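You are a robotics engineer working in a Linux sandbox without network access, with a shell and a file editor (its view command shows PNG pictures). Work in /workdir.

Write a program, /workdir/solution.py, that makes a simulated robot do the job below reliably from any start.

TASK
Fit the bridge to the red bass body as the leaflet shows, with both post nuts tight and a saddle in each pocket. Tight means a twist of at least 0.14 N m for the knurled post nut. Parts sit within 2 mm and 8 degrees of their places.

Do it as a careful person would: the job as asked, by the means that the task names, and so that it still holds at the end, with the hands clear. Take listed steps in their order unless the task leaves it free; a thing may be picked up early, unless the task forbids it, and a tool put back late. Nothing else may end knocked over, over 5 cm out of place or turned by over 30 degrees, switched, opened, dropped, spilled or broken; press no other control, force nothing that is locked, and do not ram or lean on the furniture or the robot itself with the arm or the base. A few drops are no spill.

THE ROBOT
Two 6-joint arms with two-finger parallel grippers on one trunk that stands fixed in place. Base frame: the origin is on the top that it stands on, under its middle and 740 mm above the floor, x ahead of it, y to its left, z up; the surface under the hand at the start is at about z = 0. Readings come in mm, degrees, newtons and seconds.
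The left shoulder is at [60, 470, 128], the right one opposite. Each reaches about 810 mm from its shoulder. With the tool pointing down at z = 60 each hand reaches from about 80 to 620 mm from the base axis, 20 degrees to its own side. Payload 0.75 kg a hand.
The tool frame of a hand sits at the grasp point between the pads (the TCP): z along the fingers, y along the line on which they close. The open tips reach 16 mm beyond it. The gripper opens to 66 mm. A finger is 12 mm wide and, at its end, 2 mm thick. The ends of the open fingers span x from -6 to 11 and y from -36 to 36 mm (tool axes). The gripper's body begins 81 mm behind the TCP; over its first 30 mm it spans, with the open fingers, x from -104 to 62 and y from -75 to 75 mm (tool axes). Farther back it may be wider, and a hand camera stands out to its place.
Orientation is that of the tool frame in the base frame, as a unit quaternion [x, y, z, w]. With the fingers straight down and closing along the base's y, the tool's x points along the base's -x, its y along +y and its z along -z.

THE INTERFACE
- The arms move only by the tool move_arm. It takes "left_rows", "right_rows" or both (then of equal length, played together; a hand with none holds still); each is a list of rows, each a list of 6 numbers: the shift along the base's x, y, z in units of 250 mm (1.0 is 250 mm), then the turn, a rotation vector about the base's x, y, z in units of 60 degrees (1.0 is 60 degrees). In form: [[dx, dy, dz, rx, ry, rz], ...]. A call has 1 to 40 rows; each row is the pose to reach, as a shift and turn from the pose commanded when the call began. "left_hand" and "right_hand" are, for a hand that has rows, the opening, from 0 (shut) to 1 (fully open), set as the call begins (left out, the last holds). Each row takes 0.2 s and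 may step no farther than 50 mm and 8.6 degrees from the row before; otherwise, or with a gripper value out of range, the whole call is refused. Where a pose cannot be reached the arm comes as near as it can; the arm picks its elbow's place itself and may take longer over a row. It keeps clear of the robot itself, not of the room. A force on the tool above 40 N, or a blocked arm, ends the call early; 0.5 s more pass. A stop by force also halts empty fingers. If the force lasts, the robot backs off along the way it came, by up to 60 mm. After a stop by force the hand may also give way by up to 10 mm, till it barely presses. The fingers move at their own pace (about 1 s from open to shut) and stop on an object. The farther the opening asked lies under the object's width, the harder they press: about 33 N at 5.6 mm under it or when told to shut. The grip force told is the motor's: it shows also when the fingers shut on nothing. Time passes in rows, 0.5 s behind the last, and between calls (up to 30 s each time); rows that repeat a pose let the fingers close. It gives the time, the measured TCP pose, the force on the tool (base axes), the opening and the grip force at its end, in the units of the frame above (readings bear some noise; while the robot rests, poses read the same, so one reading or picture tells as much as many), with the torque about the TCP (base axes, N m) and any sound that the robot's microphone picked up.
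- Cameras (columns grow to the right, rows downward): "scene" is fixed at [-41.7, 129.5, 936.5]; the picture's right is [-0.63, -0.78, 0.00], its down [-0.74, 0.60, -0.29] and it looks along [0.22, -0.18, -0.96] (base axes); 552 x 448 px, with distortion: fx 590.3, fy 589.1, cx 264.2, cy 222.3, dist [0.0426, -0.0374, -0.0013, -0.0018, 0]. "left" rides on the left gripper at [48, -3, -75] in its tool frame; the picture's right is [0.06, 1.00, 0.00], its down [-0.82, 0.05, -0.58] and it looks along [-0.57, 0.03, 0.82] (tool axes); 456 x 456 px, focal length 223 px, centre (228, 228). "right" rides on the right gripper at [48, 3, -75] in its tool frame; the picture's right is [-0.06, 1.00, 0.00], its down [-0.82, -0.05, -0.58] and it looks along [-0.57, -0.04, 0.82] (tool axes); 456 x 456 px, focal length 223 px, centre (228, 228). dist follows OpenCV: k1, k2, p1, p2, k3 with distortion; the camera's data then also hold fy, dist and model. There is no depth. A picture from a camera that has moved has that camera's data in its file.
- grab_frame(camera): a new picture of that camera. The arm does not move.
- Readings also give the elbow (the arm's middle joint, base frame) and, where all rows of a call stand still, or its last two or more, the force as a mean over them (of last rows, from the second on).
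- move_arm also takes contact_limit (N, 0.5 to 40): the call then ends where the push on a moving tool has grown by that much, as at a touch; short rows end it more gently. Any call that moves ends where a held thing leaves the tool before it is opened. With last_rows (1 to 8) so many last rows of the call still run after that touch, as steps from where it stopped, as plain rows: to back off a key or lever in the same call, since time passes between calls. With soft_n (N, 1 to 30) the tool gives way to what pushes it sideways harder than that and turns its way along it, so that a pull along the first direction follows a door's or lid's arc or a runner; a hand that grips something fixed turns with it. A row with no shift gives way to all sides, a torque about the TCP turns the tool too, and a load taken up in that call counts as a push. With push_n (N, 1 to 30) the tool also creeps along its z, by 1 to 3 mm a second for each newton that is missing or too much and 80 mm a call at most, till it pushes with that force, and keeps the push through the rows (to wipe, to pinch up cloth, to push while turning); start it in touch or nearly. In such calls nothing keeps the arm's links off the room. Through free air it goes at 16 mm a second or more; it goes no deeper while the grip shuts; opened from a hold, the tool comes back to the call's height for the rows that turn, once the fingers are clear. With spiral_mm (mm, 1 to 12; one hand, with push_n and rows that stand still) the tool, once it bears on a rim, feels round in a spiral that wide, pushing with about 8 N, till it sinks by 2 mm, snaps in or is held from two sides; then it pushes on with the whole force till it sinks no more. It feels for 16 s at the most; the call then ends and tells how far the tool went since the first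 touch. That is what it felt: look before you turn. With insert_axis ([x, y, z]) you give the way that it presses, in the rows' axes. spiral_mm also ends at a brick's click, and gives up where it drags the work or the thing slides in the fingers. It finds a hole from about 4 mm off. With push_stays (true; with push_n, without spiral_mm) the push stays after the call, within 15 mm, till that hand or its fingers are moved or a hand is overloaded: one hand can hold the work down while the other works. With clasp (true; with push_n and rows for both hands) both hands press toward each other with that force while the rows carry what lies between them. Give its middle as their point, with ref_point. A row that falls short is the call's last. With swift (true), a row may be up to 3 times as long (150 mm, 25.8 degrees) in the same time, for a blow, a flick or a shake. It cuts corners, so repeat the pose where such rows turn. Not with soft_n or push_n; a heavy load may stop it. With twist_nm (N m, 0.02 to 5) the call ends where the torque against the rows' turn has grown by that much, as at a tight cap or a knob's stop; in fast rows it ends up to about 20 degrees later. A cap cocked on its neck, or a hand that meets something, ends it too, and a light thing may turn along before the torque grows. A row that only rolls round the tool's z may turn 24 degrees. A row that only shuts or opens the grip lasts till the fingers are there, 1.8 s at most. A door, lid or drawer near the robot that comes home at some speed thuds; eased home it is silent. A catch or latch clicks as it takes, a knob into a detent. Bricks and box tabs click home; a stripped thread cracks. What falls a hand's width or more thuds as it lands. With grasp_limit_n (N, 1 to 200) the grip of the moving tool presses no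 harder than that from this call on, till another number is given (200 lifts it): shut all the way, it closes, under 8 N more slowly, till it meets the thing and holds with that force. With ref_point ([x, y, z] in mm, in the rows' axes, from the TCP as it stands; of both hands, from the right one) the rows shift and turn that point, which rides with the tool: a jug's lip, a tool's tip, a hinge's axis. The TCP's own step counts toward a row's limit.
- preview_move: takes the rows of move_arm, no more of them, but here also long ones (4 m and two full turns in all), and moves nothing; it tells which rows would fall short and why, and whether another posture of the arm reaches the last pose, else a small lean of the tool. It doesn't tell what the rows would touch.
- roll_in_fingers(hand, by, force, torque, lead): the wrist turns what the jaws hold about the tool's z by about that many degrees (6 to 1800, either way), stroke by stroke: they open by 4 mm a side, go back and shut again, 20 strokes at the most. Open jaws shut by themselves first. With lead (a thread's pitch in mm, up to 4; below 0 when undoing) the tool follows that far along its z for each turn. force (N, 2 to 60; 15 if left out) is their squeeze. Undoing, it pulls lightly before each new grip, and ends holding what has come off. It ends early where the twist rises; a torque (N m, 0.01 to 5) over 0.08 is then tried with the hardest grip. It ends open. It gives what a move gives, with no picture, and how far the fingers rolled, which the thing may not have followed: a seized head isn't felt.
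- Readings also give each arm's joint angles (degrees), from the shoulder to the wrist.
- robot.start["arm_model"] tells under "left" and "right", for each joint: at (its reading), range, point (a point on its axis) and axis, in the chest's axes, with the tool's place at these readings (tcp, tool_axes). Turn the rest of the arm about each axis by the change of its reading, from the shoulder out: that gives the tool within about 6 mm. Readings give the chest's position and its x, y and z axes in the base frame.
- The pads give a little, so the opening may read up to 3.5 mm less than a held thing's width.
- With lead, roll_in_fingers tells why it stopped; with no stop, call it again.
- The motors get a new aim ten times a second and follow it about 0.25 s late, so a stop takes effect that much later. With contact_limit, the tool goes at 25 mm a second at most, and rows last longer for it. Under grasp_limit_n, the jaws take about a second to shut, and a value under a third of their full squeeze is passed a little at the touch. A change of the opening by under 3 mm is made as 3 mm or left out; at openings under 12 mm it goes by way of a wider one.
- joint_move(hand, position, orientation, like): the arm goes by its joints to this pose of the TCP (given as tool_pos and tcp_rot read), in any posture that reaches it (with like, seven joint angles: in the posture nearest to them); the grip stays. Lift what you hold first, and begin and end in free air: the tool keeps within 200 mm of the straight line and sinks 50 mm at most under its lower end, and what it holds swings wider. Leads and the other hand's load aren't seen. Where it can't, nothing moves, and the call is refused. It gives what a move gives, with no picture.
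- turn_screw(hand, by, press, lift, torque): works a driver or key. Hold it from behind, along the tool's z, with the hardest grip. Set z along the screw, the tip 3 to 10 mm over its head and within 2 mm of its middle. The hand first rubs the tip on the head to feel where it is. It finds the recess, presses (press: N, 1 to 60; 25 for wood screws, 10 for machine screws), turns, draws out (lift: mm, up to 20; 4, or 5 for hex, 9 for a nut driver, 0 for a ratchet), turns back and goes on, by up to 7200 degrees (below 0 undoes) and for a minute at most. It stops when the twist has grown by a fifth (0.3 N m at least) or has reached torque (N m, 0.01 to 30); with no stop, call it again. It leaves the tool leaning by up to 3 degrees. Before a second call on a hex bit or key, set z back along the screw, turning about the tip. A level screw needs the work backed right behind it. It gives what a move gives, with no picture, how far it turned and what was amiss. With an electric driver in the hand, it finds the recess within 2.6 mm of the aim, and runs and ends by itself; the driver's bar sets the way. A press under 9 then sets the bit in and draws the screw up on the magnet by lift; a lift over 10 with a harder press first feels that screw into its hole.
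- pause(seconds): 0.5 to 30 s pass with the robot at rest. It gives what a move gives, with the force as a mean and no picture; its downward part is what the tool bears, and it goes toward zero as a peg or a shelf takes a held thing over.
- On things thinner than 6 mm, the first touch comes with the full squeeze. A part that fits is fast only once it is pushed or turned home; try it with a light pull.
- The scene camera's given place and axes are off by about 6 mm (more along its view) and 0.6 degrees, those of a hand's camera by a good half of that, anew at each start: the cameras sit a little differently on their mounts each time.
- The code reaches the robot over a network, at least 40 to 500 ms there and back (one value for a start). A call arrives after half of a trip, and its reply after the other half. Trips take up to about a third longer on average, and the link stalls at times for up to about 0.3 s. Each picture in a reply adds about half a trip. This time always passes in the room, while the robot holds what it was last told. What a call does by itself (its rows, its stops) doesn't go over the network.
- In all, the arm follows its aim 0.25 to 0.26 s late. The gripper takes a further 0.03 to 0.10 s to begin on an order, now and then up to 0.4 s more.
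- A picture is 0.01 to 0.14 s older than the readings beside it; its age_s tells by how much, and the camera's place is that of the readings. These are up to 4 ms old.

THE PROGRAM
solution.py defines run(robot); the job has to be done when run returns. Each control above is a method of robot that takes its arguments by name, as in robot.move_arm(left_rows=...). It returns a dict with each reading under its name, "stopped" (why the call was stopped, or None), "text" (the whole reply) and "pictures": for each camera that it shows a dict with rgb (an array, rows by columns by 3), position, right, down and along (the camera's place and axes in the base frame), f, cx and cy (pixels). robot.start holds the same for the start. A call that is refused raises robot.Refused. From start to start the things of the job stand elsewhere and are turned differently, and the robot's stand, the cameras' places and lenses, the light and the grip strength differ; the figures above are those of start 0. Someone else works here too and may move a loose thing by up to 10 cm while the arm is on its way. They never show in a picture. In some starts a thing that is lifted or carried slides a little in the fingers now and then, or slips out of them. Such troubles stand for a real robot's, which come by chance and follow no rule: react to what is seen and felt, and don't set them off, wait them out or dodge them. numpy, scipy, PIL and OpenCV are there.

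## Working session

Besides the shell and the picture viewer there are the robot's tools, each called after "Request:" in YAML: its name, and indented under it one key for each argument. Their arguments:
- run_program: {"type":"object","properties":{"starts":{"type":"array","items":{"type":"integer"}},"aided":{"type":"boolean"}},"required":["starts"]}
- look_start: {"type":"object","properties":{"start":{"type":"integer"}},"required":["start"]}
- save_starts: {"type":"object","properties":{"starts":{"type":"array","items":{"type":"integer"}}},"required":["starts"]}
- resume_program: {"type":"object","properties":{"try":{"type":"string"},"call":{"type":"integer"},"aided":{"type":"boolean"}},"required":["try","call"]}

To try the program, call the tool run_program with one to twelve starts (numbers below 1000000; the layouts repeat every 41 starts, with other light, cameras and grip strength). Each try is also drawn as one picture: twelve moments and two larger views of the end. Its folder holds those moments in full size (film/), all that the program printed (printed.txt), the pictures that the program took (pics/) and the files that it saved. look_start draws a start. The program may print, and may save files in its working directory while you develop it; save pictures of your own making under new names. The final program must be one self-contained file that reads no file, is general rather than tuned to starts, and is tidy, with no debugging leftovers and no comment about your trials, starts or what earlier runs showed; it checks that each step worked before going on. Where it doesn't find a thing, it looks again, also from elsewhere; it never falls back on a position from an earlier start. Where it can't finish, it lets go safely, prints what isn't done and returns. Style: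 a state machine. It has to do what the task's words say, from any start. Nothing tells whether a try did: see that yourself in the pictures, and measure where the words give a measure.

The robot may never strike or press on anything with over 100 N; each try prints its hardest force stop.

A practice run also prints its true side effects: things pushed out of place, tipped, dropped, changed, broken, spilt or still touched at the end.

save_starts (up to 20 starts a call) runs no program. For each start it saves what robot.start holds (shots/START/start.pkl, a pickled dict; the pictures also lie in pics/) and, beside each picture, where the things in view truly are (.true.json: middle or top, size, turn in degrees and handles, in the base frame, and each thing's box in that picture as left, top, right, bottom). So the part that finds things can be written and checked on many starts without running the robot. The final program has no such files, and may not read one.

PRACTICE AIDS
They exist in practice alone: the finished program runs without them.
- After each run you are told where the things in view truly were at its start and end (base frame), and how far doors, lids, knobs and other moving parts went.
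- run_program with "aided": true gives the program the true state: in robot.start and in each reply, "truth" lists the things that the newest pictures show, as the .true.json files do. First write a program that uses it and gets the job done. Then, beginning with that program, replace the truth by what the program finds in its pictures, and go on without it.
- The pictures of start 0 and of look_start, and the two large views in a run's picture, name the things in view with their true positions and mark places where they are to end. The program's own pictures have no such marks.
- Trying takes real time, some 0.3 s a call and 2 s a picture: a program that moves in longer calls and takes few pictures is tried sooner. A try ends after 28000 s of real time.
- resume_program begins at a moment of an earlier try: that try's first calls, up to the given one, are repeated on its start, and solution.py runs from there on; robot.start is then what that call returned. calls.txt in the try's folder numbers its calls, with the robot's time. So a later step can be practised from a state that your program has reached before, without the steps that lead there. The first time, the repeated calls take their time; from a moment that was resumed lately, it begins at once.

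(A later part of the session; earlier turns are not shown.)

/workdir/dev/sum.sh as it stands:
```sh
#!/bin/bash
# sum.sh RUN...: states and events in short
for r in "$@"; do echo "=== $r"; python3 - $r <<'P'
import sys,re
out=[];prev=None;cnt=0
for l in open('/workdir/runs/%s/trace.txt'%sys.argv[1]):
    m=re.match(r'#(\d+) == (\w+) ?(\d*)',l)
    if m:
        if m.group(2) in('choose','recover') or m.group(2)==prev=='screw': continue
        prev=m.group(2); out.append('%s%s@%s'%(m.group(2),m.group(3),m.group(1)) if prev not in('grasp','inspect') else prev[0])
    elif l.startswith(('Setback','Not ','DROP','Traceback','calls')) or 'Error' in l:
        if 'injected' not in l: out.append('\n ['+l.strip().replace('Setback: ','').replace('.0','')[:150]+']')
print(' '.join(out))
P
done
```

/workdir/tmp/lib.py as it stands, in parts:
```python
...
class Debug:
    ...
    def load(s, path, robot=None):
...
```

```bash
cd /workdir && dev/sum.sh 035_start0 035_start2 035_start13 | cut -c1-420; grep -n -A28 '^#497' runs/035_start0/trace.txt | cut -c1-220 | head -60
```

```text
=== 035_start0
survey@0 approach0@38 g set_down0@48 approach0@54 g fit_bar0@65 i approach1@78 g set_down1@89 approach1@95 g start_nut1@106 
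 [DROP nut from [281.51  -46  56.64] [([368, 154, 5], 0), ([282, 21, 5], 180)]] retrace1@112 examine1@114 approach1@121 g start_nut1@130 
 [the nut is upside down] set_down1@158 examine1@164 approach1@171 g set_down1@181 examine1@187 approach1@194 g set_down1@203 examine1@209 approach1@217 g start_nut1@227 screw1@243 tighten1@285 approach2@313 g set_down2@323 approach2@329 g start_nut2@339 
 [DROP nut from [242.93 -45.75  71.36] [([246, -46, 45], 0), ([333, -90, 62], 0)]] retrace2@345 examine2@349 approach2@356 g start_nut2@366 
 [DROP nut from [235.31 -71.78  77.78] [([239, -49, 45], 180)]] retrace2@372 examine2@376 approach2@383 g start_nut2@393 
 [DROP nut from [231.21 -82.8   78.72] [([234, -62, 49], 90), ([333, -90, 62], 0)]] retrace2@399 examine2@403 approach2@410 g set_down2@420 examine2@427 approach2@434 g start_nut2@444 
 [DROP nut from [238.42 -275  68.64] [([242, -27, 45], 0)]] retrace2@450 examine2@454 approach2@461 g start_nut2@470 
 [DROP nut from [231.62 -76.97  79.72] [([236, -77, 62], 0), ([333, -90, 62], 0)]] retrace2@476 examine2@480 approach2@487 g start_nut2@497 
 [the right arm: stopped in row 17 (right hand): the force on the tool passed its limit at 40 N (the readings are from after the stop); the commanded po] set_down2@506 approach2@513 g start_nut2@523 screw2@538 tighten2@584 approach3@612 g fit_saddle3@623 i approach4@635 g fit_saddle4@648 i approach5@660 g fit_saddle5@675 i approach6@687 g fit_saddle6@700 i review@710 finish6@714 
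 [calls 715 real s 1738 cpu 68]
=== 035_start2
survey@0 approach0@38 g fit_bar0@51 
 [DROP bar from [ 289.56 -110.16   78.  ] [([291, -108, 45], 0)]] retrace0@57 examine0@61 approach0@68 g fit_bar0@78 i approach1@92 g start_nut1@103 
 [DROP nut from [362.61 -90.62  66.69] [([272, 119, 5], 0), ([363, -88, 45], 0)]] retrace1@109 examine1@113 approach1@120 g start_nut1@129 screw1@141 tighten1@183 approach2@212 g set_down2@224 approach2@230 g start_nut2@241 screw2@254 tighten2@299 approach3@327 g fit_saddle3@339 i approach4@349 g fit_saddle4@361 i approach5@373 g fit_saddle5@385 
 [DROP saddle from [ 267.13 -140.99   85.42] [([83, -50, 8], 0), ([269, -144, 62], 48), ([307, -144, 60], 0), ([288, -142, 60], 0)]] retrace5@391 examine5@395 approach5@402 
 [the saddle is not as it was] approach5@410 g set_down5@423 approach5@429 g fit_saddle5@439 
 [DROP saddle from [ 2695 -140.33   70.33] [([264, -96, 46], 90), ([269, -143, 62], 39), ([307, -144, 60], 0), ([288, -142, 60], 0)]] retrace5@445 examine5@449 approach5@456 g set_down5@467 examine5@473 approach5@480 g fit_saddle5@489 
 [the saddle does not show clearly in the fingers] set_down5@493 examine5@499 approach5@506 g fit_saddle5@517 
 [the saddle does not go into its pocket] set_down5@550 approach5@556 g fit_saddle5@566 
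 [DROP saddle from [245.55 -67.91  51.51] [([246, -66, 48], 0), ([269, -141, 60], 0)]] retrace5@572 examine5@576 approach5@583 g fit_saddle5@592 
 [the saddle does not show clearly in the fingers] set_down5@596 examine5@602 approach5@609 g fit_saddle5@620 
 [DROP saddle from [ 268.14 -140.27   72.65] [([253, -87, 48], 0), ([269, -141, 60], 0), ([288, -143, 60], 0)]] retrace5@626 examine5@630 approach5@637 g fit_saddle5@648 
 [the saddle does not show clearly in the fingers] set_down5@652 examine5@658 approach5@665 g fit_saddle5@674 
 [DROP saddle from [255.31 -91.62  58.34] [([255, -91, 48], 0), ([269, -141, 60], 0)]] retrace5@680 examine5@684 approach5@691 g fit_saddle5@700 
 [the saddle does not go into its pocket] set_down5@732 approach5@738 g fit_saddle5@748 
 [the saddle does not go into its pocket] set_down5@780 approach5@786 g finish5@795 
 [Not done: the saddle at -10 mm along the bridge.] 
 [Not done: the saddle at -28 mm along the bridge.] 
 [calls 802 real s 2223 cpu 85]
=== 035_start13
survey@0 approach0@30 g fit_bar0@40 
 [DROP bar from [ 332.97 -238.77   88.93] [([333, -240, 52], 0)]] retrace0@46 examine0@50 approach1@57 
 [the nut is not as it was] retrace1@62 approach1@64 g set_down1@75 approach1@81 g start_nut1@93 
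 [DROP nut from [ 384.24 -238.13   79.82] [([553, 11, 5], 0), ([390, -235, 66], 34)]] retrace1@99 examine1@103 approach1@110 g set_down1@124 approach1@132 g start_nut1@141 screw1@153 tighten1@196 approach2@225 g set_down2@236 approach2@244 g start_nut2@255 screw2@268 tighten2@313 approach3@341 g fit_saddle3@350 
 [DROP saddle from [ 313.73 -202.37   62.49] [([372, -16, 8], 0), ([452, -44, 8], 0), ([311, -183, 46], 90), ([43, -241, 8], 0)]] retrace3@356 examine3@360 approach3@367 g set_down3@376 examine3@383 approach3@390 g fit_saddle3@400 i approach4@410 g fit_saddle4@424 i approach5@434 g fit_saddle5@447 
 [DROP saddle from [ 417.25 -110.71   69.31] [([330, -244, 60], 0), ([417, -112, 8], 0), ([350, -246, 60], 0), ([43, -241, 8], 0)]] retrace5@453 examine5@455 approach5@462 g fit_saddle5@474 i approach6@484 g set_down6@497 approach6@503 g fit_saddle6@513 
 [DROP saddle from [ 289.67 -243.26   87.53] [([330, -244, 60], 0), ([311, -243, 60], 0), ([350, -246, 60], 0), ([288, -245, 65], 0)]] retrace6@518 examine6@522 approach6@529 g fit_saddle6@541 
 [DROP saddle from [ 290.3  -244.6    84.55] [([330, -244, 60], 0), ([311, -243, 60], 0), ([350, -246, 60], 0), ([292, -242, 62], 35)]] retrace6@547 search6@559 examine6@611 approach6@618 g 
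 [the fingers do not get round the saddle] examine6@635 approach6@642 g 
 [the fingers do not get round the saddle] examine6@660 approach6@668 g 
 [the fingers do not get round the saddle] examine6@686 approach6@692 g 
 [the fingers do not get round the saddle] examine6@711 approach6@719 g 
 [the fingers do not get round the saddle] examine6@736 approach6@743 g 
 [the fingers do not get round the saddle] examine6@760 approach6@767 g 
 [the fingers do not get round the saddle] examine6@787 retrace6@794 search6@806 examine6@860 approach6@867 g 
 [the fingers do not get round the saddle] examine6@884 approach6@891 
 [the saddle does not stay put] examine6@909 approach6@916 g 
 [the fingers do not get round the saddle] examine6@934 approach6@941 g 
 [the fingers do not get round the saddle] examine6@961 approach6@968 g 
 [the fingers do not get round the saddle] finish6@983 
 [Not done: the saddle at -28 mm along the bridge.] 
 [calls 984 real s 2672 cpu 125]
376:#497 in hand 40 0.85 0.85 change [-0.6  -0.17  0.53 -0.11 -0.47 -0.  ] at [ 0.22 -0.17 19.13] width 16.6
377:#497 == start_nut 2
378-#500 in hand 41 0.85 0.85 change [ 0.05  0.02  0.08  0.17  0.87 -0.  ] at [ 0.27 -0.15 19.21] width 16.6
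379-#500 site 167 0.93 [-0.45  0.25 -0.41 -0.16  0.1   0.13]
380-#500 part from place [  0.5    0.06  22.5   -0.05   0.14 -70.15] ('TRUE', [234.0, -89.0, 85.0], 8.0, 0)
381-#502   land [ 0.14 -0.48  0.96 -0.08  0.04 -0.16] [-1.4 -2.5 -2.6]
382-#503 in hand 39 0.81 0.81 change [ 0.06  0.   -0.1   0.38 -0.21 -0.  ] at [ 0.33 -0.14 19.11] width 16.6
383-#503 site 150 0.96 [ 0.07 -0.18 -0.15 -0.24  0.09 -0.07]
384-#503 part from place [  0.24  -0.31  12.72   0.38   0.29 -70.24] ('TRUE', [233.0, -89.0, 75.0], 7.0, 0)
385-   #504 move_arm {} stopped: stopped in row 17 (right hand): the force on the tool passed its limit at 40 N (the readings are from after the stop); the commanded pose is now the measured one | 
386-Setback: the right arm: stopped in row 17 (right hand): the force on the tool passed its limit at 40 N (the readings are from after the stop); the commanded pose is now the measured one
387-#504 == recover 2
388-#506 == set_down 2
389-#506 spot 1.5 [160.  20. -90.]
390-#508 in hand 38 0.81 0.81 change [-0.87 -0.09 -0.05  0.16 -3.64  0.01] at [-0.54 -0.23 19.06] width 16.9
391-#513 == approach 2
392-#513 plan nut right 0.2 True [ 159.92   20.99   17.7    -0.     -0.   -150.13]
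393-#515 measure nut 69 0.93 0.93 [160.24  21.83  -0.37  -0.13   0.03 -90.13] ('TRUE', [165.0, 22.0, 5.0], -29.0, 0)
394-#515 plan nut right 0.2 True [ 159.81   21.59   17.33    0.     -0.   -150.13]
395-#515 == grasp 2
396-#517 measure nut 46 0.62 0.62 [160.72  21.7   -0.73  -0.25   0.03 -90.13] 
397-#518   land [-1.4   0.49  0.15 -0.01  0.    0.03] [ 0.8  0.1 -0.3]
398-#519   land [-0.57  0.27  0.15 -0.11 -0.13  0.04] [ 0.2  1.8 -0.3]
399-#520 measure nut 31 0.42 0.42 [160.55  21.52  -0.18  -0.16   0.01 -90.13] 
400-#520 grasp off [-0.81  0.33 -0.39 -0.11 -0.13  0.04]
401-#523 in hand 37 0.8 0.8 change [-0.16 -0.17  0.4  -0.08 -0.21 -0.  ] at [-0.52 -0.17 17.71] width 16.8
402-#523 == start_nut 2
403-#525 in hand 36 0.78 0.78 change [ 0.06  0.01  0.04  0.    0.48 -0.  ] at [-0.46 -0.16 17.75] width 16.8
404-#525 site 163 0.93 [-0.04  0.69 -0.13 -0.12  0.05 -0.  ]
405-#525 part from place [  0.68  -0.64  22.48  -0.3   -0.49 -70.31] ('TRUE', [234.0, -89.0, 85.0], -9.0, 1)
```

```bash
cd /workdir && python3 - <<'E'
import pickle, numpy as np
np.set_printoptions(precision=2, suppress=True, linewidth=200)
st,log,looks=pickle.load(open('runs/035_start0/log.pkl','rb'))
for n in (501,502,504,505,506):
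    name,k,o=log[n-1]
    print(n,name,{a:b for a,b in k.items() if 'rows' not in a}, o['right_tool_pos'], o['right_wrist_force'], o['right_wrist_torque'], o['clock'], o['right_joint angles'])
    if n==504:
        print(np.array(k['right_rows'])*[250,250,250,60,60,60]); print(o['text'][:900])
E
ls runs/035_start0/ | head -20; grep -i -n "force\|hardest" runs/035_start0/printed.txt | head
```

```text
501 move_arm {} [229.0, -87.8, 95.3] [0.2, -0.3, -0.9] [-0.21, 0.08, 0.01] 1566.0 [64.8, 15.3, 0.0, 95.6, 3.0, 68.9, -168.3]
502 move_arm {} [229.3, -88.0, 90.4] [-1.4, -2.5, -2.6] [0.18, -0.21, 0.04] 1571.9 [64.9, 15.6, 0.0, 96.2, 2.8, 67.9, -168.1]
504 move_arm {} [229.2, -88.0, 83.1] [0.2, 0.9, -0.4] [-0.15, -0.04, -0.02] 1575.9 [65.0, 16.0, 0.0, 97.0, 2.5, 66.6, -168.1]
[[ -5.16  -3.15 -10.07  -1.64   1.27  -0.39]
 [  5.11   3.02   8.07   1.6   -1.31   0.38]
 [ -5.16  -3.13 -11.55  -1.66   1.26  -0.39]
 [  5.14   3.1    6.59   1.58  -1.32   0.38]
 [ -5.16  -3.11 -13.03  -1.68   1.25  -0.39]
 [  5.16   3.19   5.11   1.57  -1.33   0.38]
 [ -5.16  -3.1  -14.51  -1.7    1.24  -0.39]
 [  5.19   3.27   3.62   1.55  -1.34   0.38]
 [ -5.16  -3.08 -15.98  -1.72   1.22  -0.4 ]
 [  5.22   3.36   2.14   1.53  -1.35   0.38]
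 [ -5.16  -3.06 -17.46  -1.73   1.21  -0.4 ]
 [  7.78   4.87   6.26   2.33  -2.01   0.57]
 [ -7.48  -4.6  -21.48  -2.46   1.76  -0.57]
 [  7.17   4.52   5.09   2.14  -1.86   0.53]
 [ -6.84  -4.18 -20.39  -2.26   1.61  -0.53]
 [  6.56   4.17   3.92   1.94  -1.7    0.48]
 [ -6.21  -3.76 -19.3   -2.06   1.46  -0.48]
 [  5.94   3.81   2.75   1.75  -1.54   0.44]
 [ -5.58  -3.34 -18.2   -1.87   1.31  -0.43]
 [  5.33   3.46   1.59   1.56  -1.38   0.39]
 [ -4.94  -2.92 -17.1   -1.67   1.16  -0.38]
 [  4.72   3.1    0.43   1.36  -1.23   0.35]
 [ -4.31  -2.51 -15.99  -1.47   1.01  -0.33]
 [  4.1    2.73  -0.72   1.17  -1.07   0.3 ]
 [ -3.68  -2.1  -14.88  -1.27   0.86  -0.29]
 [  3.48   2.36  -1.88   0.98  -0.91   0.25]
 [ -3.06  -1.7  -13.77  -1.08   0.7   -0.24]
 [  2.87   1.99  -3.03   0.78  -0.76   0.21]
 [ -2.43  -1.3  -12.65  -0.88   0.55  -0.19]
 [  2.25   1.62  -4.17   0.59  -0.6    0.16]
 [ -1.8   -0.9  -11.53  -0.68   0.4   -0.14]
 [  1.63   1.24  -5.31   0.39  -0.45   0.11]
 [ -1.18  -0.5  -10.41  -0.49   0.25  -0.1 ]
 [  1.01   0.86  -6.45   0.2   -0.29   0.07]
 [ -0.55  -0.11  -9.28  -0.29   0.09  -0.05]
 [  0.38   0.47  -7.59   0.    -0.14   0.02]
 [  0.07   0.28  -8.15  -0.1   -0.06  -0.  ]]
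clock: 1575.9
left_tool_pos: [326.1, 394.6, 288.1]
left_tcp_rot: [0.0, 1.0, -0.02, 0.008]
left_wrist_force: [-0.1, 0.0, 0.1]
left_wrist_torque: [0.0, 0.04, -0.01]
left_width: 32.8
left_gripper_force: 0.0
left_joint angles: [14.3, -15.6, 0.0, 95.2, 2.0, 99.1, 14.6]
left_elbow: [36.8, 475.9, 433.0]
right_tool_pos: [229.2, -88.0, 83.1]
right_tcp_rot: [0.898, 0.439, -0.01, -0.018]
right_wrist_force: [0.2, 0.9, -0.4]
right_wrist_torque: [-0.15, -0.04, -0.02]
right_width: 16.9
right_gripper_force: 33.1
right_joint angles: [65.0, 16.0, 0.0, 97.0, 2.5, 66.6, -168.1]
right_elbow: [119.2, -343.0, 400.1]
right joints allow a turn about the tool's z of: [340.0, 0.0]
chest position: [0.1, -0.2, 128.1]
chest axes: [[1.0, 0.0, 0.0], [0.0, 1.0, 0.0], [0.0, 0.0, 1.0]]
stops so far: 1, the hardest at 40 N
stopped in row 17 (right hand): the force on the tool passed its limit at 40 N (the readings are from
505 move_arm {'right_hand': 0.0} [229.2, -88.0, 83.2] [0.2, 0.0, 0.5] [-0.01, -0.08, 0.05] 1577.5 [65.0, 16.0, 0.0, 97.0, 2.6, 66.6, -168.1]
506 move_arm {} [227.8, -90.5, 114.2] [0.7, 1.6, -5.6] [0.21, -0.1, 0.01] 1579.4 [65.0, 14.2, 0.0, 93.4, 2.5, 73.1, -168.0]
calls.txt
ck
dbg
film
film.png
log.pkl
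pics
printed.txt
solution.py
terrain.png
trace.txt
```

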